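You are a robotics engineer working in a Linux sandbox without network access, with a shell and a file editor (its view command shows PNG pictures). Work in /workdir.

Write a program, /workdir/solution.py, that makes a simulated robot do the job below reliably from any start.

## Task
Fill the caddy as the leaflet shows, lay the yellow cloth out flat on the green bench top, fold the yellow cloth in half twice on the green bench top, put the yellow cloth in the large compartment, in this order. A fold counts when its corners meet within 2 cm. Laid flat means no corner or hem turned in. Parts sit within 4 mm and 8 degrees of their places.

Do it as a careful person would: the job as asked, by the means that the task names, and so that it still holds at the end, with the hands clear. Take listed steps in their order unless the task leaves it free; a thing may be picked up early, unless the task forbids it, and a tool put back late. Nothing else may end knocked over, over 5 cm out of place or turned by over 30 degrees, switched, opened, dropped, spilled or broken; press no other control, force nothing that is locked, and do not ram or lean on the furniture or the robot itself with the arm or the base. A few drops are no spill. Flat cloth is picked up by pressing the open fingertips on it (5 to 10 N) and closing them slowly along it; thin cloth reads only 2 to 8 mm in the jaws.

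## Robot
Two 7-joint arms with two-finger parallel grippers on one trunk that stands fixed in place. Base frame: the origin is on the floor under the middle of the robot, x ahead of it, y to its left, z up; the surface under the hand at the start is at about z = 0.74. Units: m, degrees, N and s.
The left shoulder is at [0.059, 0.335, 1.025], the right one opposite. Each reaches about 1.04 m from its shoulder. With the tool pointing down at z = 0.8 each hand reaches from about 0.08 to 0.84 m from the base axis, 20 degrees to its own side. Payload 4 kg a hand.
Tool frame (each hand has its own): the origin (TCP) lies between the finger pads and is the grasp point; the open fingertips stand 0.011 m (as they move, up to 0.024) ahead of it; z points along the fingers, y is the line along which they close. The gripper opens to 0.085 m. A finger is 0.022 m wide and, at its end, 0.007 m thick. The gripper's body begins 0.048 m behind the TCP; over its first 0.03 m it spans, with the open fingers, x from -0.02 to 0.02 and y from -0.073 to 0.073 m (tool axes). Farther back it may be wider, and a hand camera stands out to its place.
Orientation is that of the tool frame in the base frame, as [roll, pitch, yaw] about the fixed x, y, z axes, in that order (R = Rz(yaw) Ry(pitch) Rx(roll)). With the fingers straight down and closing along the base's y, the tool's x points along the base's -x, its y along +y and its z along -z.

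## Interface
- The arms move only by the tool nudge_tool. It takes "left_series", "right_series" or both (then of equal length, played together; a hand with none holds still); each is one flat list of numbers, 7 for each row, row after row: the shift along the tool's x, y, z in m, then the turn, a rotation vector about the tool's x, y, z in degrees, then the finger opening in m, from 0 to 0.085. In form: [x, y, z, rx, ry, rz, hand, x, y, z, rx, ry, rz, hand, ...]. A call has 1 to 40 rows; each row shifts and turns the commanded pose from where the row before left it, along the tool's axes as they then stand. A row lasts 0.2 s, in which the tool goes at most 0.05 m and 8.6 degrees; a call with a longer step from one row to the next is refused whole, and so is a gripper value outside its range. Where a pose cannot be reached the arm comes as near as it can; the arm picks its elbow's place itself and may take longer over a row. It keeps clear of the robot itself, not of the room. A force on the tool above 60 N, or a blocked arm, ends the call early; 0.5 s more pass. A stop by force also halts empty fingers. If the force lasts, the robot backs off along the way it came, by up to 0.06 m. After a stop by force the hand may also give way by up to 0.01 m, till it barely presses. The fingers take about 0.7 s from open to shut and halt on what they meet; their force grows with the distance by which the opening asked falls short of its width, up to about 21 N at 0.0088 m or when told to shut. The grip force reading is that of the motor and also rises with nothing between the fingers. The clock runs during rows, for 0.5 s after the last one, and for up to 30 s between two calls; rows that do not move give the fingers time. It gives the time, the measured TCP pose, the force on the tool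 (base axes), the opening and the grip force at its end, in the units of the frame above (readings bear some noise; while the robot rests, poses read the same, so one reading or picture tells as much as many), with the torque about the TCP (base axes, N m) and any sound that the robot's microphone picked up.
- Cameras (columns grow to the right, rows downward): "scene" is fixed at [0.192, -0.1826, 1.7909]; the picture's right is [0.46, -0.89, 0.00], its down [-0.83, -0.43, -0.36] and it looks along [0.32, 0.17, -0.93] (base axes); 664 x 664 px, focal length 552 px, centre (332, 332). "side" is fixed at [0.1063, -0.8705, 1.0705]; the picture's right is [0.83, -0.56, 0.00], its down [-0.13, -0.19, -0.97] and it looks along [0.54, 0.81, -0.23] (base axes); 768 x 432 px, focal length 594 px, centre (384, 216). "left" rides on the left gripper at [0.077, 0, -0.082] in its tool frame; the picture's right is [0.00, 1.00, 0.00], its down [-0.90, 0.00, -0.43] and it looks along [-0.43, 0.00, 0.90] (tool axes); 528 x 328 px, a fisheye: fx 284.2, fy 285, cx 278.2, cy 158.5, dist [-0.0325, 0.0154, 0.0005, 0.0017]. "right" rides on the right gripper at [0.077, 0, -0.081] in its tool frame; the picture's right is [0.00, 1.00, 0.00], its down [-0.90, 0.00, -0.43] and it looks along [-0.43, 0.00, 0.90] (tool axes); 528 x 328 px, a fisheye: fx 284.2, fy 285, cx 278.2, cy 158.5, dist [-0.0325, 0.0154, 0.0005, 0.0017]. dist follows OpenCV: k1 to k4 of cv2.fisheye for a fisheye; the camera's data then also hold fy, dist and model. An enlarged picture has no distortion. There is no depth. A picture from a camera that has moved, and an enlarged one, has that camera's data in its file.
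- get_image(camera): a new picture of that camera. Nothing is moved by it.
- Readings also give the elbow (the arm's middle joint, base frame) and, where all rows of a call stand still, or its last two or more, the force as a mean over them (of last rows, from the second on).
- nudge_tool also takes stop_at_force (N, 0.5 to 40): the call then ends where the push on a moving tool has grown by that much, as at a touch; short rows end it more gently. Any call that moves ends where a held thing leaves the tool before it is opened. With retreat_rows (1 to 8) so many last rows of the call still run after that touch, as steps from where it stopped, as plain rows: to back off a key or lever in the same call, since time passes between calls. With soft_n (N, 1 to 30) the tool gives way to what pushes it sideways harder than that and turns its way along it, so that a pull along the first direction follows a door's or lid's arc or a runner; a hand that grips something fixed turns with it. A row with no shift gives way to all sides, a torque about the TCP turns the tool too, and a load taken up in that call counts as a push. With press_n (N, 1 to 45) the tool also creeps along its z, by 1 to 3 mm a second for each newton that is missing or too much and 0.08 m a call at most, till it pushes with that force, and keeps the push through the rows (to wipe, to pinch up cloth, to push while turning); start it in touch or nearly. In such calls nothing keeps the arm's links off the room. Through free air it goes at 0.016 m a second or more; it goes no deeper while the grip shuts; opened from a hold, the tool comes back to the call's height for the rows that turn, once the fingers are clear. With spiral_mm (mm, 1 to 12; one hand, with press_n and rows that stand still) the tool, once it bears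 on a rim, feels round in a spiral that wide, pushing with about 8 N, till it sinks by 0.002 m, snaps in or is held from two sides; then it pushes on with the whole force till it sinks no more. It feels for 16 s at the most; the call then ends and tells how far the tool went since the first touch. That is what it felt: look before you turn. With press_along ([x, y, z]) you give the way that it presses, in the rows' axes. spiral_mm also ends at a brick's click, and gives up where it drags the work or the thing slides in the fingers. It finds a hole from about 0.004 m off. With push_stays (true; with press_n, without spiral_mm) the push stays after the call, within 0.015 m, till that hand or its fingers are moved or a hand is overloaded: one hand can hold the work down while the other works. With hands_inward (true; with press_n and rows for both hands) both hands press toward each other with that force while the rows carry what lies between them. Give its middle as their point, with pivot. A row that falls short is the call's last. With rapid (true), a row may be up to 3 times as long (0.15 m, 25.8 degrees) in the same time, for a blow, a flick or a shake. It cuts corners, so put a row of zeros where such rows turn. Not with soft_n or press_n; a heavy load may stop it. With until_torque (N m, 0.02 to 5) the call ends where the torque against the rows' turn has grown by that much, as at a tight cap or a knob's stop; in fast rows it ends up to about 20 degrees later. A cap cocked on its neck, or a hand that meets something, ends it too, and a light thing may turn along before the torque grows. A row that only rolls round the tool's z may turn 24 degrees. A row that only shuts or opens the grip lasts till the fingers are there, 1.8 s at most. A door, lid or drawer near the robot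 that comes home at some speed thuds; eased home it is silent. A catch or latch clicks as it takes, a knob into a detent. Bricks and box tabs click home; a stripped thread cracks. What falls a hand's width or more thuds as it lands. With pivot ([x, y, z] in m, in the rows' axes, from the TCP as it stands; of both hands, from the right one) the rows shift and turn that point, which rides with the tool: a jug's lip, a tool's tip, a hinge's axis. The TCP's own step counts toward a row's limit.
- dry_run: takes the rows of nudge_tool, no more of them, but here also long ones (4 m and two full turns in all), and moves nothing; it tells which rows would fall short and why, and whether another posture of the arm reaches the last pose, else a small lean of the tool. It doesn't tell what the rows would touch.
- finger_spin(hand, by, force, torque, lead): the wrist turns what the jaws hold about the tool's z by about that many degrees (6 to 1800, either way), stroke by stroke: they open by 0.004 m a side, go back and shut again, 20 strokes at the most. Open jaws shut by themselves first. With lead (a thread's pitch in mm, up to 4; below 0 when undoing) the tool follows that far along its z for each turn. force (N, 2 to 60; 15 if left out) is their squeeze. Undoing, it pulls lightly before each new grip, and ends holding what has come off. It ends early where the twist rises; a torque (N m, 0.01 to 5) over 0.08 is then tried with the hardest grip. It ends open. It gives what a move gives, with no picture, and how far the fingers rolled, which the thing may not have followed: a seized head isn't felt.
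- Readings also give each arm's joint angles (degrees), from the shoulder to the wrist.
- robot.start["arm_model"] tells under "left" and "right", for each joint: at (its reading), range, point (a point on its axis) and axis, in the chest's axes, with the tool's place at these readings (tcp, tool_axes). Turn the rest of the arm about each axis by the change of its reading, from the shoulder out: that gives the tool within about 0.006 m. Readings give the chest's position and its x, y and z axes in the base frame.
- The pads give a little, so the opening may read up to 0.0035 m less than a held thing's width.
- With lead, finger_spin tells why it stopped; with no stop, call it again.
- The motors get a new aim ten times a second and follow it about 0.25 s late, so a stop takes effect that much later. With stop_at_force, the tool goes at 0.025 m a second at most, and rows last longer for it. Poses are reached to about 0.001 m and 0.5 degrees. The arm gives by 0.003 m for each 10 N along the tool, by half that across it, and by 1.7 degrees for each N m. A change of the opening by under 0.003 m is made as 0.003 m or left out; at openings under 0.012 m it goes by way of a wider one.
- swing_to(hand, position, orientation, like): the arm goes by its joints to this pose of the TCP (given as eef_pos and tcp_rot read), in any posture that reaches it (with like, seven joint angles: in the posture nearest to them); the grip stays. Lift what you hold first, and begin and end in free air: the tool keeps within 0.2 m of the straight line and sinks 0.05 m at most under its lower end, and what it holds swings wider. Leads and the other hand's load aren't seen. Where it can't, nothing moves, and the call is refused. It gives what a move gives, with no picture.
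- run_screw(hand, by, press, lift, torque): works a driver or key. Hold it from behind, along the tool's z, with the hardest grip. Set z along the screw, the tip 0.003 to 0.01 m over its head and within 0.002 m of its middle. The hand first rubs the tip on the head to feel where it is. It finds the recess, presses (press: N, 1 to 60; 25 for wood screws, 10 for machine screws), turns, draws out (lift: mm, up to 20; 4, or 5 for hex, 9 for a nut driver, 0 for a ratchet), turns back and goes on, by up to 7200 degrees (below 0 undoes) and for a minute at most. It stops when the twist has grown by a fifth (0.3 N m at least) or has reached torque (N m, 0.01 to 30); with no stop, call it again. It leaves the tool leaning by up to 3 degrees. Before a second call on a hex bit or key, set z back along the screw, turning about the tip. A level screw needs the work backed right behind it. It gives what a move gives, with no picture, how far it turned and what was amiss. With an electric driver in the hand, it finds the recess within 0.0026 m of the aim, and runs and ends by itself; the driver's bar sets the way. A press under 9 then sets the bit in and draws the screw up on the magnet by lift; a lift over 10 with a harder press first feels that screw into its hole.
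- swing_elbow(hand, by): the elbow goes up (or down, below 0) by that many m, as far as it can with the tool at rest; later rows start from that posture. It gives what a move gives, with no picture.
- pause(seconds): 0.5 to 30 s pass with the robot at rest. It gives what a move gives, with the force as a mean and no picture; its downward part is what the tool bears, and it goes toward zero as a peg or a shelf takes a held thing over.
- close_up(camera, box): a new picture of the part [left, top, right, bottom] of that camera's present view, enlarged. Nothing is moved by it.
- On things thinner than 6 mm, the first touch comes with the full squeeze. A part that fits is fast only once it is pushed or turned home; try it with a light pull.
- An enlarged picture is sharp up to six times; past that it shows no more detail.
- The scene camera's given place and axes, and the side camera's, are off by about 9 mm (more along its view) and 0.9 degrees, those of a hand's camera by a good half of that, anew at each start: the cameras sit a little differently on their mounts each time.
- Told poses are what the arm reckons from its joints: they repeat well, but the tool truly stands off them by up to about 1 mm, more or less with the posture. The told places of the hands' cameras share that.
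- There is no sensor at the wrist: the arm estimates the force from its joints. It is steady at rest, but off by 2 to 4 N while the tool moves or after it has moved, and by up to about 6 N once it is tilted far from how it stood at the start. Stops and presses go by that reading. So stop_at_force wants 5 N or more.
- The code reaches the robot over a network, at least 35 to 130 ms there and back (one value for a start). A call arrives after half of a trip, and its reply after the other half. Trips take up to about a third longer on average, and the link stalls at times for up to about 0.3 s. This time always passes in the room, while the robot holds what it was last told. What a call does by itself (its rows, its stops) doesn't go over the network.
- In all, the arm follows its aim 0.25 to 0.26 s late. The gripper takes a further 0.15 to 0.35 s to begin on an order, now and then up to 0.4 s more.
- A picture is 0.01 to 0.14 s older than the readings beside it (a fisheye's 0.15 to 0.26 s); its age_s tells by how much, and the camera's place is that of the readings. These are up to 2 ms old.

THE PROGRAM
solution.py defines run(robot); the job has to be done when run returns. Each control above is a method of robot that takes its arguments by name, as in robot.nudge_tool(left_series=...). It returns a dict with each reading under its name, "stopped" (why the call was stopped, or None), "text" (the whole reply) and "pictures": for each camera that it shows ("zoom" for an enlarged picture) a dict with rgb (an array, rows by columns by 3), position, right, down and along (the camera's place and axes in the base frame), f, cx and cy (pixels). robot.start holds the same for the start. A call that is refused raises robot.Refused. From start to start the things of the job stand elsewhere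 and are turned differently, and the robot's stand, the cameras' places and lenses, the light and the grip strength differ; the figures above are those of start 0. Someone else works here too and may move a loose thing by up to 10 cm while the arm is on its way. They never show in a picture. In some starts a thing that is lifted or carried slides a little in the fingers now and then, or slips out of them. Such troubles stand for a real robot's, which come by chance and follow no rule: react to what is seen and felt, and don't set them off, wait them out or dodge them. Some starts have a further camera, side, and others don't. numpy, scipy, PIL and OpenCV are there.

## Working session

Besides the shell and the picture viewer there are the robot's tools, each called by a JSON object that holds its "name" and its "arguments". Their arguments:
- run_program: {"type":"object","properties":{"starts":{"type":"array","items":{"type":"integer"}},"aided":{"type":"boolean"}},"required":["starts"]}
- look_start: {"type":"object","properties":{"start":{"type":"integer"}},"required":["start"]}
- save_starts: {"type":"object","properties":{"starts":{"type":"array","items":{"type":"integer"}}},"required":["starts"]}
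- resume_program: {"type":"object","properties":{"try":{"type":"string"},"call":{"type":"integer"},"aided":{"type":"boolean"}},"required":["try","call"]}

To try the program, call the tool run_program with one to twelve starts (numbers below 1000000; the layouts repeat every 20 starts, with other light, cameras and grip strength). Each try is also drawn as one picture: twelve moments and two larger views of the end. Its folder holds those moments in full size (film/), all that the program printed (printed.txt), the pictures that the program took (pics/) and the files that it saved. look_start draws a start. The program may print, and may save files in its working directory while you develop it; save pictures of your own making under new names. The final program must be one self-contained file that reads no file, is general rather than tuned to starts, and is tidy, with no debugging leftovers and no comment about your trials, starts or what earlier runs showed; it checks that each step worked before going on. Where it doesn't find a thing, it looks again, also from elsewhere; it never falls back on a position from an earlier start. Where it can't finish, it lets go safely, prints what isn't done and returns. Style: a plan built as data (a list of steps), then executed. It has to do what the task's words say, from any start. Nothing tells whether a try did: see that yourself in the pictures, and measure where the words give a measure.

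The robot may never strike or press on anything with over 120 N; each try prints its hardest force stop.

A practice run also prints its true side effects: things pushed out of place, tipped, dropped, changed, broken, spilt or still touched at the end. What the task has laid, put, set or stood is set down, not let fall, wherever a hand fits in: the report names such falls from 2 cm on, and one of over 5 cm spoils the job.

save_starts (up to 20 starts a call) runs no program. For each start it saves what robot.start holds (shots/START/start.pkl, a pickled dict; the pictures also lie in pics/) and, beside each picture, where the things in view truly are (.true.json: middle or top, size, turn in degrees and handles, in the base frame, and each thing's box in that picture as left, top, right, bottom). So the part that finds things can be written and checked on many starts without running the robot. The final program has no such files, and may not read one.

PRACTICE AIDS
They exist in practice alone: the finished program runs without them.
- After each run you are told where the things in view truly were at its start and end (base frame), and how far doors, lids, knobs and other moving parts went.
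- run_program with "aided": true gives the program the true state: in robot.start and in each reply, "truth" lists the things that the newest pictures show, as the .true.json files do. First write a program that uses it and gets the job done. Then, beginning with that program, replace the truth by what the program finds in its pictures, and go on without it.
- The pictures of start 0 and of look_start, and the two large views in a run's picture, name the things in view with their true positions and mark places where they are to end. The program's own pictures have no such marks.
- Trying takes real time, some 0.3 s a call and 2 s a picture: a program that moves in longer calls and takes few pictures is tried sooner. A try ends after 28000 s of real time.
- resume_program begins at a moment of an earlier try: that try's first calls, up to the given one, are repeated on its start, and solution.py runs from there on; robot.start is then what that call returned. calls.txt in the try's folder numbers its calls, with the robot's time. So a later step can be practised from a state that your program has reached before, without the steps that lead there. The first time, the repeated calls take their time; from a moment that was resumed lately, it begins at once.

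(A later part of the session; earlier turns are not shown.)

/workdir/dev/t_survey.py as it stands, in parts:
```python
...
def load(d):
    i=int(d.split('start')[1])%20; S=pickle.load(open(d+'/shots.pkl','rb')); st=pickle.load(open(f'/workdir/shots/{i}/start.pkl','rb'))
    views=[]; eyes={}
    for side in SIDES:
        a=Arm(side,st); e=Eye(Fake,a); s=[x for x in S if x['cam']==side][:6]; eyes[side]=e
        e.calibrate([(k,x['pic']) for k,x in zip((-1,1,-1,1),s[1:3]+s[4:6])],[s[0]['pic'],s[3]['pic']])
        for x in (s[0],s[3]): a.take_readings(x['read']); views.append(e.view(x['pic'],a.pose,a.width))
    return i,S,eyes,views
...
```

```bash
cd /workdir/dev; head -50 ../runs/145_start156/log.txt | cut -c1-200; python3 - <<'E'
import pickle
S=pickle.load(open('/workdir/runs/145_start156/shots.pkl','rb'))
last=None
for i,s in enumerate(S):
    for t in s['truth'] or []:
        if 'wooden caddy' in t['name']:
            v=(t['centre'],t['yaw'])
            if v!=last: print(i,s['n'],s['read']['clock'],v)
            last=v
E
cat src/40_things.py
```

```text
[0] STEP look over the bench 0
[23] STEP put the divider in its place 18
[35] caddy ([0.4, 0.2], 0.59)
[40] examine divider 0.97 ([-0.1, 0.0], 0.5) ([-7.3, -0.2], 0.0)
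[44] pre divider 0.99 [ 0.1 -0.5] ([-0.2, 0.5], 0.5)
[52] picked divider right 0 0.008 0.86 [-0.7  1. ] ([-0.1, -0.6], 0.3)
[61] hover None in hand [0.5, 0.9, 21.3, 20] 12 0.0
[62] hover None in hand [1.0, 0.5, 21.7, 20] 12 0.0
[65] hover None in hand [0.4, 0.1, 21.6, 20] 12 0.0
[78] set divider 11.8 [-0.88 -1.32  4.32] 0.008
[88]   relax right [-93.  32. -74.  93.  32.  80.  85.]
[96] caddy None
[125] caddy ([0.2, 0.3], 0.3)
[130] examine divider 0.96 ([-0.5, -0.3], -0.4) ([-2.6, -0.2], -1.0)
[134] pre divider 0.97 [-0.4 -0.1] ([-0.1, -0.2], -0.2)
[143] picked divider right 0 0.008 0.83 [-0.1  0.4] ([-0.5, 0.4], -0.1)
[154] hover ([1.1, -0.2], 0.32) in hand [0.2, 0.2, 0.2, 12] 12 0.0
[164] foot 23.2 left 0.0 [-0.23 -1.99  2.41] [0.5, 0.3, 0.1, 0]
[171] SEATED divider rise 0.4 [-0.3 -0.5] 0 0 caddy ([-0.3, -3.0], 0.32)
[171] STEP put the cream brush in its place 86
[184] caddy ([-0.1, 0.1], 0.38)
[188] examine cream brush 0.99 ([0.4, -0.0], 0.2) ([-0.6, 0.3], -3.0)
[191] pre cream brush 0.98 [-0.6  0.1] ([0.2, -0.0], 0.2)
[199] picked cream brush right 0 0.0308 0.93 [-0.8 -0.3] ([-0.2, 0.1], 0.4)
[208] hover ([-0.7, 0.2], 0.34) in hand [-0.8, -0.6, 0.0, 6] -6 -0.0
[218] foot 7.9 left -0.0 [-1.49 -0.91  5.36] [0.3, 0.0, -0.0, 0]
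[226] SEATED cream brush rise 0.2 [ 0.1 -1.7] 0 0 caddy ([-0.8, -0.8], 0.34)
[226] STEP put the black brush in its place 112
[229] caddy ([-0.4, 0.6], 0.38)
[234] examine black brush 0.99 ([0.9, 0.2], -0.4) ([-2.8, 0.0], 1.0)
[237] pre black brush 0.96 [-0.9 -0.1] ([0.1, -0.1], -0.4)
[246] picked black brush right 0 0.0308 0.9 [-0.8 -0.3] ([-0.2, -0.5], 0.5)
[255] hover None in hand [0.0, -0.6, 2.7, 6] 6 0.0
[257] hover None in hand [0.4, -0.4, 3.2, 6] 6 0.0
[260] hover None in hand [0.1, -0.7, 3.4, 6] 6 0.0
[275] set black brush 8.4 [-1.39 -3.17  4.9 ] 0.0308
[282] caddy ([-0.4, 0.5], 0.38)
[287] examine black brush 0.92 ([-0.0, 0.1], -0.4) ([-4.4, 0.3], 1.0)
[290] pre black brush 0.97 [-0.6 -0.1] ([0.6, -0.0], -0.4)
[298] picked black brush right 0 0.0308 0.94 [-0.4 -0.2] ([0.3, 0.3], -0.5)
[308] hover None in hand [0.2, -0.7, -0.0, 6] 6 0.0
[310] hover None in hand [-0.0, -0.3, 0.0, 6] 6 0.0
[312] hover None in hand [0.5, -0.3, 0.0, 6] 6 0.0
[326] set black brush -0.1 [-2.32 -3.16  4.77] 0.0308
[334] caddy ([-0.4, 0.3], 0.39)
[339] examine black brush 0.95 ([-0.3, 0.5], 0.4) ([-3.6, 0.4], 2.0)
[342] pre black brush 0.95 [-0.4 -0.3] ([0.8, -0.1], 0.4)
[350] picked black brush right 0 0.0308 0.92 [-0.8 -0.4] ([0.5, -0.1], 0.4)
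[360] hover None in hand [-0.4, -0.5, 4.8, 6] 6 0.0
[361] hover None in hand [-0.3, -0.4, 4.8, 6] 6 0.0
0 4 9.9 ([0.564, -0.247, 0.755], 14.0)
16 35 61.0 ([0.61, -0.464, 0.755], 8.0)
29 86 171.3 ([0.609, -0.467, 0.755], 8.0)
35 112 225.9 ([0.609, -0.468, 0.755], 8.0)
# ---------------------------------------------------------------- the things of the job

def likeness(chart, colour, blur=0.0025):
    """How like a colour (red, blue, light) each cell is, from 0 to 1."""
    tones = np.minimum(np.dstack(chart.tones(blur / chart.cell)), (0.85, 1.0, 1.0))
    return np.exp(-0.5 * np.sum(((tones - colour) / (0.15, 0.11, 0.5)) ** 2, -1)) * chart.seen


def is_green(chart):
    return chart.seen & (chart.red < 0.13) & (np.abs(chart.blue) < 0.13)


def is_yellow(chart):
    """The cloth: deep yellow, with the paler sheen that borders on it."""
    deep = chart.opened(chart.seen & (chart.blue < -0.5) & (chart.red > 0.2), 0.005)
    return (chart.gaps(deep) < 0.008) & chart.seen & (chart.red > 0.2) & (chart.blue < -0.27) if deep.any() else deep


CADDY_SIZE = (0.22774, 0.34374)
CADDY_WALL = 0.00574
CADDY_FLOOR = BENCH + 0.006
CADDY_TOP = BENCH + 0.030
CADDY_WOOD = (0.51, -0.19, -0.1)
COMPARTMENT = (np.array([0.0, 0.0585]), (0.212, 0.210))


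def wall_edges(inset):
    """The top edges of the caddy's walls, outer (inset 0) or inner, with the side on which the wall's top lies."""
    x, y = np.multiply(CADDY_SIZE, 500) - inset * 1000
    z, turn = CADDY_TOP * 1000, 1 if inset else -1
    return edge_model([edge for s in (1, -1) for edge in (
        ((s * x, 10 - y, z), (s * x, y - 10, z), (s * turn, 0, 0), 40),
        ((10 - x, s * y, z), (x - 10, s * y, z), (0, s * turn, 0), 26))])


def spot_of(x):
    return Spot(x[:2], np.degrees(x[2]))


def shows_caddy(views, spot):
    """Whether the side walls and the end walls both show where they should, with the green bench beyond them."""
    points, tangents, inward = wall_edges(0.0)
    ends, seen, found = np.abs(tangents[:, 0]) > 0.5, 0, 0
    points, tangents, inward = spot.place(points), tangents @ spin(spot.yaw).T, inward @ spin(spot.yaw).T
    for view in views:
        pixels, _, steps = snap_to_edges(view, view.redness(0.5), points, tangents, inward, 2)
        beyond = view.green_at(points - 0.005 * inward) | view.green_at(at_height(points - 0.006 * inward, BENCH))
        seen = seen + view.sees(points)
        found = found + (view.sees(points) & beyond & (steps > 0.03) & (length(pixels - view.project(points)) < 1.2))
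    return all(found[walls].sum() >= max(6, 0.4 * seen[walls].sum()) for walls in (ends, ~ends))


def fit_caddy(views, spot, reaches=(8, 6, 3, 2)):
    """The caddy's place from the edges of its walls' tops, or None if they are not there."""
    x = np.array([*spot.xy, np.radians(spot.yaw)])
    for reach in reaches:
        model = wall_edges(0.0) if reach > 5 else np.hstack([wall_edges(0.0), wall_edges(CADDY_WALL)])
        spot, pairings = spot_of(x), []
        for view in views:
            image = view.redness(1.0 if reach > 5 else 0.5)
            tangents, inward = model[1:] @ spin(spot.yaw).T
            pixels, normals, steps = snap_to_edges(view, image, spot.place(model[0]), tangents, inward, reach)
            good = (steps > 0.03) & view.sees(spot.place(model[0]))
            pairings.append((view, model[0][good], pixels[good], normals[good], 1.0))
        x, _ = align(pairings, x, lambda x, view, points: view.project(spot_of(x).place(points)), reach)
    return spot_of(x) if shows_caddy(views, spot_of(x)) else None


def find_caddy(views, centre, reach, leaflet):
    """The caddy's Spot, turned so that its pockets lie toward -y, or None."""
    chart = Chart(views, CADDY_TOP, centre, reach, 0.004)
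    wood = likeness(chart, CADDY_WOOD) * (leaflet.gap(chart.points) > 0)
    score, spot = chart.best_fit(wood, is_green(chart), CADDY_SIZE, (0.004, 0.025), 3)
    spot = fit_caddy(views, spot) if score > 1.0 else None
    if spot is None:
        return None
    floor = Chart(views, CADDY_FLOOR, spot.xy, 0.21, 0.001)
    lines = cv2.GaussianBlur(floor.light, (0, 0), 4) - floor.light
    half = block(np.arange(-0.08, 0.081, 0.002), np.arange(-0.15, -0.07, 0.002), [0.0])
    ends = [replace(spot, yaw=spot.yaw + turn) for turn in (0, 180)]
    return max(ends, key=lambda end: np.abs(floor.read(lines, end.place(half))).mean())


def rounded(size, radius, z):
    """Points round a rectangle with rounded corners, at a height."""
    rays = np.array([toward(angle) for angle in np.arange(7.5, 360, 15)])
    return at_height(np.sign(rays) * (np.asarray(size) / 2 - radius) + radius * rays, z)


@dataclass(frozen=True, eq=False)
class Part:
    """A part as the leaflet shows it. Its outline is that of a `body` with clean edges and of rough `bristles`."""
    name: str
    size: tuple
    colour: tuple           # of its top
    underside: tuple        # the colour of its foot
    seat: tuple             # x, y and turn of its place in the caddy
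    rim: float              # height of what it has to go between
    tips: float             # height of the fingertips above its foot when it is held
    gauge: float            # the opening when it is held
    body: tuple             # length, width, corner radius, lower and upper height
    bristles: tuple = ()
    quarters: int = 0       # how many quarter turns it has fallen over
    doubt: float = 0.0      # how unsure the gauge is

    @property
    def round(self):
        return self.size[0] == self.size[1] and self.quarters != 1

    @property
    def shape(self):
        """Points of its convex outline, and the weight that each deserves in a fit."""
        solids = [(solid, weight) for solid, weight in ((self.body, 1.0), (self.bristles, 0.15)) if solid]
        rings = [(rounded(solid[:2], solid[2], z), weight) for solid, weight in solids for z in solid[3:]]
        points = np.vstack([ring for ring, _ in rings]) - UP * self.size[2 - self.quarters % 2] / 2
        points = points @ turn_matrix([-self.quarters * np.pi / 2, 0.0, 0.0]).T + UP * self.size[2] / 2
        return points, np.repeat([weight for _, weight in rings], 24)

    def fallen(self, quarters):
        """The part as it lies on its side (1), with its foot toward -y, or upside down (2)."""
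        size = (self.size[0], self.size[2], self.size[1]) if quarters == 1 else self.size
        return replace(self, size=size, tips=max(size[2] - 0.016, 0.001), gauge=size[1], quarters=quarters, doubt=0.004)

    def seat_in(self, caddy):
        return Spot(caddy.place(self.seat[:2]), caddy.yaw + self.seat[2])


WALNUT = (0.58, -0.05, -0.5)
DIVIDER = Part("divider", (0.214, 0.008, 0.036), (0.46, -0.01, -0.6), WALNUT, (0.0, -0.052, 0),
               0.024, 0.016, 0.008, (0.214, 0.008, 0.001, 0.001, 0.0355))
CREAM_BRUSH = Part("cream brush", (0.12, 0.035, 0.038), (0.41, -0.2, -0.4), WALNUT, (-0.030, -0.089, 0),
                   0.008, 0.026, 0.031, (0.12, 0.035, 0.008, 0.003, 0.012), (0.110, 0.029, 0.002, 0.036))
BLACK_BRUSH = replace(CREAM_BRUSH, name="black brush", colour=(0.39, 0.06, -1.6), seat=(-0.030, -0.140, 0))
DAUBER = Part("dauber", (0.036, 0.036, 0.036), (0.58, -0.21, -0.87), (0.5, -0.22, 0.1), (0.068, -0.089, 90),
              0.008, 0.022, 0.031, (0.036, 0.036, 0.018, 0.001, 0.012), (0.031, 0.031, 0.0155, 0.035))
TIN = Part("red tin", (0.036, 0.036, 0.024), (0.85, 0.1, -0.4), (0.29, 0.15, 0.1), (0.068, -0.140, 90),
           0.008, 0.012, 0.0355, (0.036, 0.036, 0.018, 0.014, 0.022))
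PARTS = (DIVIDER, CREAM_BRUSH, BLACK_BRUSH, DAUBER, TIN)


def silhouette(view, points, weights, placed):
    """Samples along a convex shape's outline in a view: points, placed tangents and weights."""
    pixels = view.project(placed)
    ring = cv2.convexHull(np.float32(pixels), returnPoints=False).ravel()
    rows = []
    for a, b in zip(ring, np.roll(ring, -1)):
        count = int(np.ceil(length(pixels[a] - pixels[b]) / 6))
        rows += [[*(points[a] + share * (points[b] - points[a])), *unit(placed[b] - placed[a]), min(weights[[a, b]])]
                 for share in (np.arange(count) + 0.5) / count]
    rows = np.array(rows)
    return rows[:, :3], rows[:, 3:6], rows[:, 6]


def fit_outline(view, part, guess, place, reaches, stiffness=0.0):
    """Fits `place(x, points)` of a part to its outline against the green bench; returns x and the share that fits."""
    image, x = 0.7 * view.redness(1.4), np.array(guess, float)
    shape, trust = part.shape
    for reach in reaches:
        points, tangents, weights = silhouette(view, shape, trust, place(x, shape))
        placed = place(x, points)
        inward = np.cross(tangents, placed - view.origin)
        inward = unit(inward * np.sum(inward * (place(x, shape).mean(0) - placed), -1)[:, None])
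        pixels, normals, steps = snap_to_edges(view, image, placed, tangents, inward, reach)
        seen = view.sees(placed)
        good = seen & (steps > 0.012)
        if good.sum() < 6:
            return x, 0.0
        pairing = (view, points[good], pixels[good], normals[good], weights[good] if reach < 8 else 1.0)
        x, misses = align([pairing], x, lambda x, view, points: view.project(place(x, points)), reach, stiffness)
    return x, np.sum(misses < 1.5) / seen.sum()


def fit_part(view, part, spot, reaches=(14, 8, 4, 3)):
    """The Spot of a part that stands on the bench near a guess, and the share of its outline that fits."""
    x, share = fit_outline(view, part, [*spot.xy, np.radians(spot.yaw)],
                           lambda x, points: spot_of(x).place(points) + BENCH * UP, reaches, (0, 0, 1.0))
    return spot_of(x), share


def make_out(view, part, guess):
    """How a part lies near a guess: (the part as it lies, its Spot, how well its outline and its colours fit)."""
    options = []
    for lie in (part, part.fallen(1)) + (() if part is DIVIDER else (part.fallen(2),)):
        chart = Chart([view], BENCH + lie.size[2] - 0.003, guess.xy, lie.size[0] / 2 + 0.03, 0.001)
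        faces = [(likeness(chart, colour, 0.0015), block(np.linspace(-0.2, 0.2, 7) * lie.size[0], [y * lie.size[1]], [0.0]))
                 for colour, y in zip((part.colour, part.colour, part.underside, part.underside)[lie.quarters:], (0.22, -0.33))]
        for turn in range(0, 360, 360 if lie.quarters != 1 else 30 if part.round else 180):
            spot, share = fit_part(view, lie, replace(guess, yaw=guess.yaw + turn), (24, 14, 8, 4, 3))
            spot = spot if share > 0.3 else replace(guess, yaw=guess.yaw + turn)
            options.append((lie, spot, share, np.mean([chart.read(like, spot.place(line)) for like, line in faces])))
    log('  make_out',[(o[0].quarters,round(o[1].yaw),round(o[2],2),round(float(o[3]),2)) for o in sorted(options,key=lambda o:-o[2]-2*o[3])[:4]])
    return max(options, key=lambda option: option[2] + 2 * option[3])


LEAFLET_TOP = BENCH + 0.27


class Patch:
    """A flat outline on the bench, which may be empty."""

    def __init__(self, chart, mask):
        self.chart, self.gaps = chart, chart.gaps(mask) - 1.0

    def gap(self, points):
        return self.chart.read(self.gaps, points) + 1.0

    def middle(self, otherwise):
        """The point that lies deepest in it."""
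        deepest = np.unravel_index(np.argmin(self.gaps), self.gaps.shape)
        return self.chart.points[deepest] if self.gaps[deepest] < -1.0 else otherwise


class Bench:
    """What is known of the bench top and of the things on it."""

    def __init__(self, views):
        chart = Chart(views, BENCH, (0.62, 0.0), np.array([0.55, 0.9]), 0.003)
        greens = chart.outlines(chart.opened(is_green(chart), 0.012))
        if not greens or area(greens[0]) < 0.2:
            raise Trouble("the green bench top is not in sight")
        self.top, self.size = bounding(np.vstack([line for line in greens if area(line) > 0.02]))
        self.reach = np.abs(spin(self.top.yaw)[:2, :2]) @ self.size / 2 + 0.02
        white = (chart.red > 0.15) & (chart.red < 0.45) & (chart.blue > 0.0) & (chart.light > -0.35)
        sheets = [line for line in chart.outlines(chart.opened(white & (self.inset(chart.points) > 0.015), 0.007))
                  if area(line) > 0.002]
        self.leaflet = Patch(chart, chart.filled(hull(np.vstack(sheets))) if sheets else np.zeros_like(white))
        self.caddy, self.cloth = None, None
        self.spots, self.seated = {}, []        # the parts that stand on the bench, and those that are in their places
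        self.update(views)

    def update(self, views, but=None):
        """Finds the caddy, the cloth and the loose parts, leaving out one, anew in views of the whole bench."""
        self.caddy = find_caddy(views, self.top.xy, self.reach, self.leaflet) if self.caddy is None else (
            fit_caddy(views, self.caddy) or find_caddy(views, self.top.xy, self.reach, self.leaflet))
        if self.caddy is None:
            raise Trouble("the caddy is not in sight")
        chart = Chart(views, BENCH + 0.01, self.top.xy, self.reach, 0.0025)
        self.cloth = Patch(chart, is_yellow(chart) & (self.inset(chart.points) > 0) & (self.leaflet.gap(chart.points) > 0.004))
        self.spots = {}
        for part in PARTS:
            if part is not but and part not in self.seated:
                if (spot := self.search(views, part, self.top.xy, self.reach, 0.0025)) is not None:
                    self.spots[part] = spot

    def inset(self, points):
        """How far points lie within the bench's edges."""
        return -self.top.gap(points, self.size)

    def left_end(self):
        """The middle of the bench's left end, as a Spot that points out."""
        turn = max((0, 90, 180, 270), key=lambda turn: toward(self.top.yaw + turn)[1])
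        return Spot(self.top.place(toward(turn) * self.size / 2), self.top.yaw + turn)

    def sight_end(self, views, near):
        """Measures anew where the bench's left end lies, if the views show it near a point."""
        end = self.left_end()
        end = replace(end, xy=end.place([0.0, end.local(near)[1]]))
        chart = Chart(views, BENCH, end.xy, 0.13, 0.001)
        lines = end.place(block(np.arange(-0.0145, 0.015, 0.001), np.arange(-0.11, 0.11, 0.002), [0.0])).reshape(30, -1, 3)
        green, seen, cloth = (chart.read(mask, lines) for mask in (is_green(chart), chart.seen, is_yellow(chart)))
        clean = (green[0] > 0.5) & (green[-1] < 0.5) & (seen.min(0) > 0.5) & (cloth.max(0) < 0.5)
        if clean.sum() > 5:
            shift = 0.001 * np.median(green.sum(0)[clean]) - 0.015
            self.top = replace(self.top, xy=self.top.xy + shift * toward(end.yaw))
            log('  end shift',round(shift*1000,1),int(clean.sum()),'err',(t:=truth('bench')) and round(1000*(self.left_end().xy[1]-t['top'][1]-0.65),1))

    def room(self, points, but=None):
        """The distance from points to the nearest thing, leaving out one part or the cloth."""
        gaps = [self.leaflet.gap(points), self.caddy.gap(points, CADDY_SIZE)]
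        gaps += [spot.gap(points, part.size) for part, spot in self.spots.items() if part is not but]
        return np.min(gaps + ([] if but is self.cloth else [self.cloth.gap(points)]), axis=0)

    def height(self, points):
        """How high above the bench the known things stand at these points."""
        gap = self.caddy.gap(points, CADDY_SIZE)
        within = np.where(self.compartment_room(points) > 0, CADDY_FLOOR, CADDY_FLOOR + TIN.rim)
        heights = [np.where(gap < -CADDY_WALL - 0.002, within - BENCH, (gap < 0.002) * (CADDY_TOP - BENCH)),
                   0.012 * (self.cloth.gap(points) < 0)]
        heights += [(spot.gap(points, part.size) < 0.002) * part.size[2] for part, spot in self.spots.items()]
        heights += [(part.seat_in(self.caddy).gap(points, part.size) < 0.001) * (part.size[2] + CADDY_FLOOR - BENCH)
                    for part in self.seated]
        return np.max(heights, axis=0)

    def compartment_room(self, points):
        """How far points lie within the large compartment."""
        return -replace(self.caddy, xy=self.caddy.place(COMPARTMENT[0])).gap(points, COMPARTMENT[1])

    def hand_room(self, pose):
        """How far a hand in this pose keeps from the leaflet, which leans back."""
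        centres, radii = pose.pos + HAND_BALLS[:, :3] @ pose.axes.T, HAND_BALLS[:, 3]
        gaps = self.leaflet.gap(centres - np.outer(centres[:, 2] - BENCH, [0.35, 0.0, 0.0]))
        return float(np.min(np.maximum(gaps, centres[:, 2] - LEAFLET_TOP) - radii))

    def search(self, views, part, centre, reach, cell):
        """The Spot on the open bench top that looks most like a part, or None."""
        chart = Chart(views, BENCH + part.size[2] - 0.004, centre, reach, cell)
        like = likeness(chart, part.colour, 0.0025 if part.bristles else 0.001)
        like *= (self.inset(chart.points) > -0.02) & (self.leaflet.gap(chart.points) > 0) & ~is_yellow(chart)
        like *= self.caddy.gap(chart.points, CADDY_SIZE) > 0.002
        foreign = np.float32(~is_green(chart) & ~is_yellow(chart) & (self.inset(chart.points) > 0))
        core = np.maximum(np.subtract(part.size[:2], 0.01), 0.006)
        step = 180 if part.round else 3 if part is DIVIDER else 10
        score, spot = chart.best_fit(like, -0.6 * np.maximum(like, 0.7 * foreign), core, (0.014, 0.026), step)
        return spot if score > 0.3 else None

    def strays(self, views, centre, reach, cell):
        """Outlines of what lies on the bench and is none of the known things, the largest first."""
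        caddy = block(*(np.linspace(-0.5, 0.5, 5) * (side + 0.006) for side in CADDY_SIZE), (BENCH, CADDY_TOP + 0.002))
        lumps = [self.caddy.place(caddy)]
        lumps += [part.seat_in(self.caddy).place(1.1 * part.shape[0]) + CADDY_FLOOR * UP for part in self.seated]
        lumps += [spot.place(1.1 * part.shape[0]) + BENCH * UP for part, spot in self.spots.items()]
        for view in views:
            view.hide(lumps)
            pixels = np.dstack(np.meshgrid(*map(np.arange, view.clear.shape[::-1])))
            view.clear *= self.inset(view.on_level(pixels, BENCH)) > 0.012
        chart = Chart(views, BENCH + 0.02, centre, reach, cell)
        foreign = chart.seen & ~is_green(chart) & ~is_yellow(chart) & (self.leaflet.gap(chart.points) > 0.005)
        return [line for line in chart.outlines(chart.opened(foreign, 0.006)) if area(line) > 0.0002]
```

```bash
cd /workdir/dev; cat src/30_sight.py | sed -n 95,211p; cat src/20_camera.py; cat t_trust.py | head -30
```

```text
        tint = sample(self.tint, self.project(points))
        return tint[..., 0] < 1.16 * tint[..., 1]


class Eye:
    """A hand's camera."""

    def __init__(self, rig, arm):
        self.robot, self.arm = rig.robot, arm
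        self.mount, self.green = np.zeros(6), None

    def picture(self, box=None):
        if box is None:
            return self.robot.get_image(camera=self.arm.side)["pictures"][self.arm.side]
        return self.robot.close_up(camera=self.arm.side, box=[float(v) for v in box])["pictures"]["zoom"]

    def finger_pictures(self):
        return [(side, self.picture(box)) for side, box in FINGER_BOXES.items()]

    def calibrate(self, finger_pictures, bench_pictures):
        self.mount = find_mount(finger_pictures)
        colours = np.concatenate([cv2.blur(picture["rgb"], (3, 3)).reshape(-1, 3) for picture in bench_pictures])
        green = (colours[:, 1] > 1.1 * colours[:, 0]) & (colours[:, 1] > 1.05 * colours[:, 2]) & (colours[:, 1] > 40)
        if green.mean() < 0.03:
            raise Trouble("the green bench top is not in sight")
        self.green = np.median(colours[green], axis=0).astype(np.float32) + 4

    def view(self, picture, pose, opening, held=()):
        return HandView(picture, self.mount, self.green, pose, [*hand_blocks(opening), *held])

    def look(self, box=MIDDLE_BOX, held=()):
        return self.view(self.picture(box), self.arm.pose, self.arm.width, held)


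def viewing_pose(target, distance, heading, pitch=0.0):
    """The pose in which the hand's camera has the target in the middle of the free part of its picture."""
    pose = Pose(np.zeros(3), heading, lean_toward(toward(heading), pitch))
    return pose.shifted(target - pose.axes @ (distance * unit([-0.3, 0.0, 0.95]) + CAMERA_PLACE))


class Chart:
    """Views laid onto a level plane, each cell from the view that shows it best; columns run along x.

    `red` and `blue` are log ratios to green and `light` is the log brightness; all are zero on the bare bench.
    """

    def __init__(self, views, z, centre, reach, cell):
        self.cell, self.corner = cell, np.asarray(centre)[:2] - reach
        columns, rows = np.int32(np.broadcast_to(reach, 2) * 2 / cell) + 1
        self.points = self.corner + cell * np.dstack(np.meshgrid(np.arange(columns), np.arange(rows)))
        self.tint = np.ones((rows, columns, 3), np.float32)
        best, points = np.zeros((rows, columns)), at_height(self.points, z)
        for view in views:
            merit = unit(view.origin - points)[..., 2] * view.sees(points) * view.focal[0] ** 0.1
            soft = cv2.GaussianBlur(view.tint, (0, 0), max(0.5, 0.4 * cell * view.focal[0] / (view.origin[2] - z)))
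            self.tint[merit > best] = sample(soft, view.project(points))[merit > best]
            best = np.maximum(best, merit)
        self.seen = best > 0
        self.red, self.blue, self.light = self.tones(0.7)

    def tones(self, blur, haze=1e-3):
        """Red, blue and light; a `haze` over the picture drowns the grain of its dark parts."""
        red, green, blue = np.log(cv2.GaussianBlur(self.tint, (0, 0), blur) + haze).transpose(2, 0, 1)
        return red - green, blue - green, green

    def cells(self, points):
        return (np.asarray(points)[..., :2] - self.corner) / self.cell

    def read(self, layer, points):
        return sample(np.float32(layer), self.cells(points))

    def outlines(self, mask):
        """The outlines of a mask's patches in base coordinates, the largest first."""
        found, _ = cv2.findContours(np.uint8(mask), cv2.RETR_EXTERNAL, cv2.CHAIN_APPROX_NONE)
        return [self.corner + self.cell * line[:, 0] for line in sorted(found, key=cv2.contourArea, reverse=True)]

    def filled(self, outline):
        return cv2.fillPoly(np.zeros(self.seen.shape, np.uint8), [np.int32(np.round(self.cells(outline)))], 1) > 0

    def gaps(self, mask):
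        """The distance from each cell to the mask, below zero inside it."""
        outside, inside = (cv2.distanceTransform(np.uint8(part), cv2.DIST_L2, 5) for part in (~mask, mask))
        return np.clip(outside - inside, -2000, 2000) * self.cell

    def opened(self, mask, width):
        size = int(width / self.cell) | 1
        disc = cv2.getStructuringElement(cv2.MORPH_ELLIPSE, (size, size))
        return cv2.morphologyEx(np.uint8(mask), cv2.MORPH_OPEN, disc) > 0

    def best_fit(self, inside, around, size, margin, step):
        """The score and Spot of the rectangle with the most `inside` evidence in it and `around` evidence about it."""
        half = int((np.hypot(*size[:2]) / 2 + margin[1]) / self.cell) + 1
        offsets = self.cell * np.dstack(np.meshgrid(*[np.arange(-half, half + 1)] * 2))
        best = (-np.inf, None)
        for yaw in np.arange(0, 180, step):
            gap = Spot(np.zeros(2), yaw).gap(offsets, size)
            zones = ((inside, gap < 0), (around, (gap > margin[0]) & (gap < margin[1])))
            score = sum(cv2.filter2D(np.float32(evidence), -1, np.float32(zone / zone.sum()),
                                     borderType=cv2.BORDER_CONSTANT) for evidence, zone in zones)
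            peak = np.unravel_index(np.argmax(score), score.shape)
            if score[peak] > best[0]:
                best = (float(score[peak]), Spot(self.points[peak], float(yaw)))
        return best


def bounding(outline):
    """The Spot of the least rectangle round an outline, turned along its length, and its size."""
    centre, size, yaw = cv2.minAreaRect(np.float32(outline))
    return Spot(np.array(centre), yaw if size[0] >= size[1] else yaw + 90), np.array([max(size), min(size)])


def hull(points):
    return cv2.convexHull(np.float32(points))[:, 0].astype(float)


def area(outline):
    return cv2.contourArea(np.float32(outline))
# ---------------------------------------------------------------- cameras

class View:
    """A picture with its camera; `mount` corrects the told pose (shift and turn, in the camera's axes)."""

    def __init__(self, picture, mount=np.zeros(6)):
        self.picture = picture
        self.rgb = picture["rgb"]
        told = np.array([picture["right"], picture["down"], picture["along"]]).T
        left, _, right = np.linalg.svd(told)
        self.told_axes, self.told_origin = left @ right, np.array(picture["position"], float)
        self.focal = np.array([picture["f"], picture.get("fy", picture["f"])])
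        self.centre = np.array([picture["cx"], picture["cy"]]) - 0.5
        self.fisheye = picture.get("dist") if picture.get("model") == "fisheye" else None
        self.remount(mount)

    def remount(self, mount):
        self.origin = self.told_origin + self.told_axes @ mount[:3]
        self.axes = self.told_axes @ turn_matrix(mount[3:])
        return self

    def _stretch(self, angle):
        return 1 + sum(k * angle ** (2 * n + 2) for n, k in enumerate(self.fisheye))

    def project(self, points):
        local = (np.asarray(points) - self.origin) @ self.axes
        flat = local[..., :2] / np.maximum(local[..., 2:], 1e-3)
        if self.fisheye is not None:
            radius = length(flat)[..., None] + 1e-9
            angle = np.arctan(radius)
            flat = flat * angle * self._stretch(angle) / radius
        return flat * self.focal + self.centre

    def rays(self, pixels):
        flat = (np.asarray(pixels, float) - self.centre) / self.focal
        if self.fisheye is not None:
            radius = length(flat)[..., None] + 1e-9
            angle = radius
            for _ in range(5):
                angle = radius / self._stretch(angle)
            flat = flat * np.tan(angle) / radius
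        return at_height(flat, 1.0) @ self.axes.T

    def on_level(self, pixels, z):
        rays = self.rays(pixels)
        return self.origin + rays * (z - self.origin[2]) / np.minimum(rays[..., 2:], -1e-3)

    def contains(self, pixels, border=3):
        size = np.array(self.rgb.shape[1::-1])
        return np.all((pixels >= border) & (pixels <= size - 1 - border), axis=-1)


def sample(image, pixels):
    """Bilinear samples of an image at (column, row) positions."""
    flat = np.asarray(pixels, np.float32).reshape(-1, 2)
    padded = np.resize(flat, (-(-len(flat) // 512), 512, 2))
    values = cv2.remap(image, padded, None, cv2.INTER_LINEAR, borderMode=cv2.BORDER_CONSTANT)
    return values.reshape(-1, *image.shape[2:])[:len(flat)].reshape(np.shape(pixels)[:-1] + image.shape[2:])


def snap_to_edges(view, image, points, tangents, inward, reach):
    """Finds, near each model point, the step up of `image` toward `inward`.

    Returns the pixels found, the picture's normals there and the steepness of each step.
    """
    pixels = view.project(points)
    along = unit(view.project(points + 1e-3 * tangents) - pixels)
    normals = across(along)
    normals *= np.sign(np.sum(normals * (view.project(points + 1e-3 * inward) - pixels), -1))[:, None]
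    offsets = np.arange(-np.ceil(reach) - 2, np.ceil(reach) + 2.1, 0.5)
    grid = pixels[:, None] + offsets[:, None] * normals[:, None]
    profiles = np.mean([sample(image, grid + slide * along[:, None]) for slide in (-2, -1, 0, 1, 2)], axis=0)
    slope = ndimage.gaussian_filter1d(profiles, 1.3, axis=1, order=1, mode="nearest")
    peaks = (slope >= np.roll(slope, 1, 1)) & (slope >= np.roll(slope, -1, 1)) & (np.abs(offsets) <= reach)
    best = np.argmax(np.where(peaks, slope, 0) * np.exp(-0.5 * (offsets / reach) ** 2), axis=1)
    best = np.clip(best, 1, len(offsets) - 2)
    rows = np.arange(len(points))
    before, top, after = (slope[rows, best + k] for k in (-1, 0, 1))
    fine = np.clip(0.25 * (before - after) / np.minimum(before - 2 * top + after, -1e-9), -0.5, 0.5)
    seen = peaks[rows, best] & view.contains(grid[:, 0]) & view.contains(grid[:, -1])
    return pixels + (offsets[best] + fine)[:, None] * normals, normals, np.where(seen, 2 * top, 0.0)
from corners import *
R=[]
for fn in sorted(glob.glob('cache/sh_*')):
    for d in pickle.load(open(fn,'rb')):
        if d['folded'] or d['k']==0: continue
        try: sh=sheet_of(d)
        except IndexError: continue
        if sh.cover>0.95: continue
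        for co in sh.corners:
            e=length(d['c'][:,:2]-co.tip).min()
            dist=min(length(co.tip-p) for p in [d['move'][2]]) if d['move'] else -1
            far=max(length(sh.line-d['move'][2])) if d['move'] else -1
            R.append((co.trust,e,dist,far,{'toss':1,'pair':2}.get(d['kind'],0)+d['hem'],sh.cover,(co.tip-d['move'][2])@toward(d['move'][3]) if d['move'] else 0, max((sh.line-d['move'][2])@toward(d['move'][3])) if d['move'] else 0))
R=np.array(R); np.save('cache/trust.npy',R)
```

```bash
cd /workdir/dev; wc -l src/*.py; cat build.sh; cat dbg.py
```

```text
   468 src/10_motion.py
    81 src/20_camera.py
   211 src/30_sight.py
   318 src/40_things.py
   131 src/50_workplace.py
   109 src/55_handling.py
   163 src/58_retrieving.py
   219 src/60_filling.py
   129 src/70_sheet.py
   287 src/75_holds.py
   508 src/80_cloth.py
    73 src/90_plan.py
  2697 total
#!/bin/bash
# usage: build.sh [experiment.py]  -> /workdir/solution.py
cd /workdir/dev
first=1; : > lib.py
for f in src/*.py; do [ $first = 1 ] || printf '\n\n' >> lib.py; first=0; cat $f >> lib.py; done
if [ -n "$1" ]; then cat lib.py dbg.py $@ > ../solution.py; else cp lib.py ../solution.py; fi
python3 -c "import ast;ast.parse(open('/workdir/solution.py').read())"


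# ---- development helpers
import pickle, time
np.set_printoptions(precision=4, suppress=True, linewidth=220)
SHOTS = []
LOG = open('log.txt', 'w')
def log(*a):
    print('[%.0f]' % LAST.get('clock', 0), *a, file=LOG, flush=True)
LAST = {}
CAP = 1500
class Spy:
    def __init__(s, robot):
        s.robot = robot; s.start = robot.start; s.Refused = robot.Refused; s.n = 0; s.verbose = False
        LAST.update(robot.start)
    def __getattr__(s, name):
        def f(**kw):
            r = getattr(s.robot, name)(**kw); s.n += 1
            LAST.update(r)
            if LAST['clock']>CAP: raise RuntimeError('time cap')
            if name in ('get_image', 'close_up'):
                SHOTS.append(dict(n=s.n, cam=kw['camera'], pic=list(r['pictures'].values())[0], truth=r.get('truth'),
                                  read={k: v for k, v in LAST.items() if k not in ('pictures', 'text', 'truth', 'arm_model')}))
            if r.get('stopped') or any('sound' in k or 'heard' in k for k in r):
                if s.verbose or 'changed by as much' not in str(r.get('stopped')):
                    log('  !', s.n, name, str(r.get('stopped'))[:150], {k: v for k, v in r.items() if 'sound' in k or 'heard' in k})
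            return r
        return f
def truth(name):
    for t in LAST.get('truth') or []:
        if name in t['name']: return t
def show(arm, tag=''):
    log(tag, arm.side, 'pos', arm.pose.pos, 'h %.1f' % arm.pose.heading, 'err', ((arm.pose.pos - arm.aim.pos) * 1000).round(1), 'F', arm.force, 'w', arm.width, 'q', np.degrees(arm.joints).round())
def save_shots():
    pickle.dump(SHOTS, open('shots.pkl', 'wb'))
NAMES={'divider':'divider','cream brush':'cream shoe brush','black brush':'black shoe brush','dauber':'round dauber','red tin':'red wax tin'}
def tr(p): return truth(NAMES[p.name])
def off(p,s):
    t=tr(p)
    return t and ((s.local(t['centre'])*1000).round(1).tolist(),0 if p.round else round(float(wrap(s.yaw-t['yaw'],180)),1))
def offc(s):
    t=truth('wooden caddy')
    return t and ((s.local(t['centre'])*1000).round(1).tolist(),round(float(wrap(s.yaw-t['yaw'])),2))
def inhand(g):
    t=tr(g.part)
    return t and (((np.array(t['centre'])-g.arm.pose.pos)@g.arm.pose.axes-g.solid(np.array([0,0,g.part.size[2]/2])))*1000).round(1).tolist()+[t.get('tilt')]
def cloth(robot,tag,cam='scene'):
    if cam: robot.get_image(camera=cam)
    t=truth('cloth')
    if t is None: log(tag,'not seen'); return None
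    c=np.array(t['own_corners']); d=[int(round(1000*length(c[i]-c[j]))) for i,j in ((0,1),(1,2),(2,3),(3,0),(0,2),(1,3))]
    log(tag,t['own_corners'],'open',t['lies_open'],'top',t['top_z'],'d',d)
    return c
def overhead(rig,arm,c,d=0.36,box=MIDDLE_BOX):
    for h in (20,60,100,0,140):
      for pitch in (0,10,20):
        p=viewing_pose(at_height(c,0.74),d,arm.sign*h,pitch)
        if arm.posture(p) is not None:
            rig.travel(arm,p,0.86,still=3,opening=0.085); rig.robot.close_up(camera=arm.side,box=list(box)); return
def variant():
    try:
        n=int(open('/workdir/dev/counter').read())
        try: open('/workdir/dev/counter','w').write(str(n+1))
        except Exception as e: log('no write',e)
        return n
    except Exception as e: log('no read',e); return 0
MOVES=[]; SHEETS=[]; CHANGES=[]
def note(f,s):
    t=truth('cloth'); c=np.array(t['own_corners']) if t else np.zeros((4,3))
    log('SEE',len(SHEETS),'cover %.2f size %s lacks %s'%(s.cover,(s.size*1000).round(),[int(1000*l.depth) for l in s.lacks((CLOTH_SIDE,CLOTH_SIDE))[:4]]),'UNSEEN'*(len(s.unseen)>0),'| open',t and t['lies_open'],'top',t and t['top_z'],'d',*[int(round(1000*length(c[i]-c[j]))) for i,j in ((0,1),(1,2),(2,3),(3,0),(0,2),(1,3))])
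    SHEETS.append(dict(n=len(SHOTS),call=f.rig.robot.n,line=s.line,corner=s.chart.corner,cell=s.chart.cell,tint=np.float16(s.chart.tint),seen=s.chart.seen,truth=t,corners=[(k.tip,k.inward,k.trust) for k in s.corners]))
def save_shots():
    pickle.dump(SHOTS, open('shots.pkl', 'wb')); pickle.dump((SHEETS,MOVES),open('sheets.pkl','wb')); pickle.dump(CHANGES,open('changes.pkl','wb'))
def prep(robot,key):
    """Workplace for a resumed run, cached under key"""
    import os
    f='/workdir/dev/cache/place_%s.pkl'%key; place=Workplace(robot)
    if os.path.exists(f):
        eyes,state=pickle.load(open(f,'rb'))
        for arm,eye in place.eyes.items(): eye.mount,eye.green=eyes[arm.side]
        def patch(d):
            p=Patch.__new__(Patch); p.chart=Chart.__new__(Chart); p.chart.__dict__.update(d[0]); p.gaps=d[1]; return p
        b=place.bench=Bench.__new__(Bench); b.size,b.reach=state['size'],state['reach']; b.top=Spot(*state['top']); b.caddy=Spot(*state['caddy'])
        b.leaflet,b.cloth=patch(state['leaflet']),patch(state['cloth']); b.spots={}; b.seated=list(PARTS)
        for arm in place.arms: arm.room=b.hand_room
    else:
        place.get_ready(); b=place.bench; b.spots={}
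        pickle.dump(({a.side:(e.mount,e.green) for a,e in place.eyes.items()},dict(size=b.size,reach=b.reach,top=(b.top.xy,b.top.yaw),caddy=(b.caddy.xy,b.caddy.yaw),leaflet=(b.leaflet.chart.__dict__,b.leaflet.gaps),cloth=(b.cloth.chart.__dict__,b.cloth.gaps))),open(f,'wb'))
    return place
def zs(robot,tag,cam='scene'):
    if cam: robot.get_image(camera=cam)
    t=truth('cloth'); c=np.array(t['own_corners'])
    log(tag,'z',[int(round((v[2]-BENCH)*1000)) for v in c],'d',*[int(round(1000*length(c[i]-c[j]))) for i,j in ((0,1),(1,2),(2,3),(3,0),(0,2),(1,3))],'open',t['lies_open'],'top',t['top_z'],'call',robot.n)
    return c
def exp(f):
    def run(robot):
        robot=Spy(robot)
        try: f(robot)
        except Exception:
            import traceback; log(traceback.format_exc())
        finally: save_shots()
    return run
def watch(place,arm,target,heading,dist=0.3,pitches=(62,55,48,40)):
    for pitch in pitches:
        for turn in (0,10,-10,20,-20,35,-35,50,-50):
            p=viewing_pose(np.array(target),dist,heading+turn,pitch)
            if arm.posture(p) is not None and p.pos[2]>BENCH+0.04 and any(map(arm.can_run,arm.routes(p,CRUISE))):
                place.reach(arm,p,opening=0.085,still=2); log('watch',pitch,turn); return
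    log('no watch')
def peek(place,arm,p,r=0.1):
    v=View({**CAMERA_AXES,'position':CAMERA_PLACE,'rgb':np.zeros((328,528,3)),'f':284,'cx':278,'cy':158,'model':'fisheye','dist':[-0.0325,0.0154,0.0005,0.0017]})
    q=(np.array(p)-arm.pose.pos)@arm.pose.axes; u=v.project(q); k=r*284/length(q-CAMERA_PLACE)
    place.rig.robot.close_up(camera=arm.side,box=[float(x) for x in np.clip((u[0]-k,u[1]-k*0.7,u[0]+k,u[1]+k*0.7),0,(528,328,528,328))])
```

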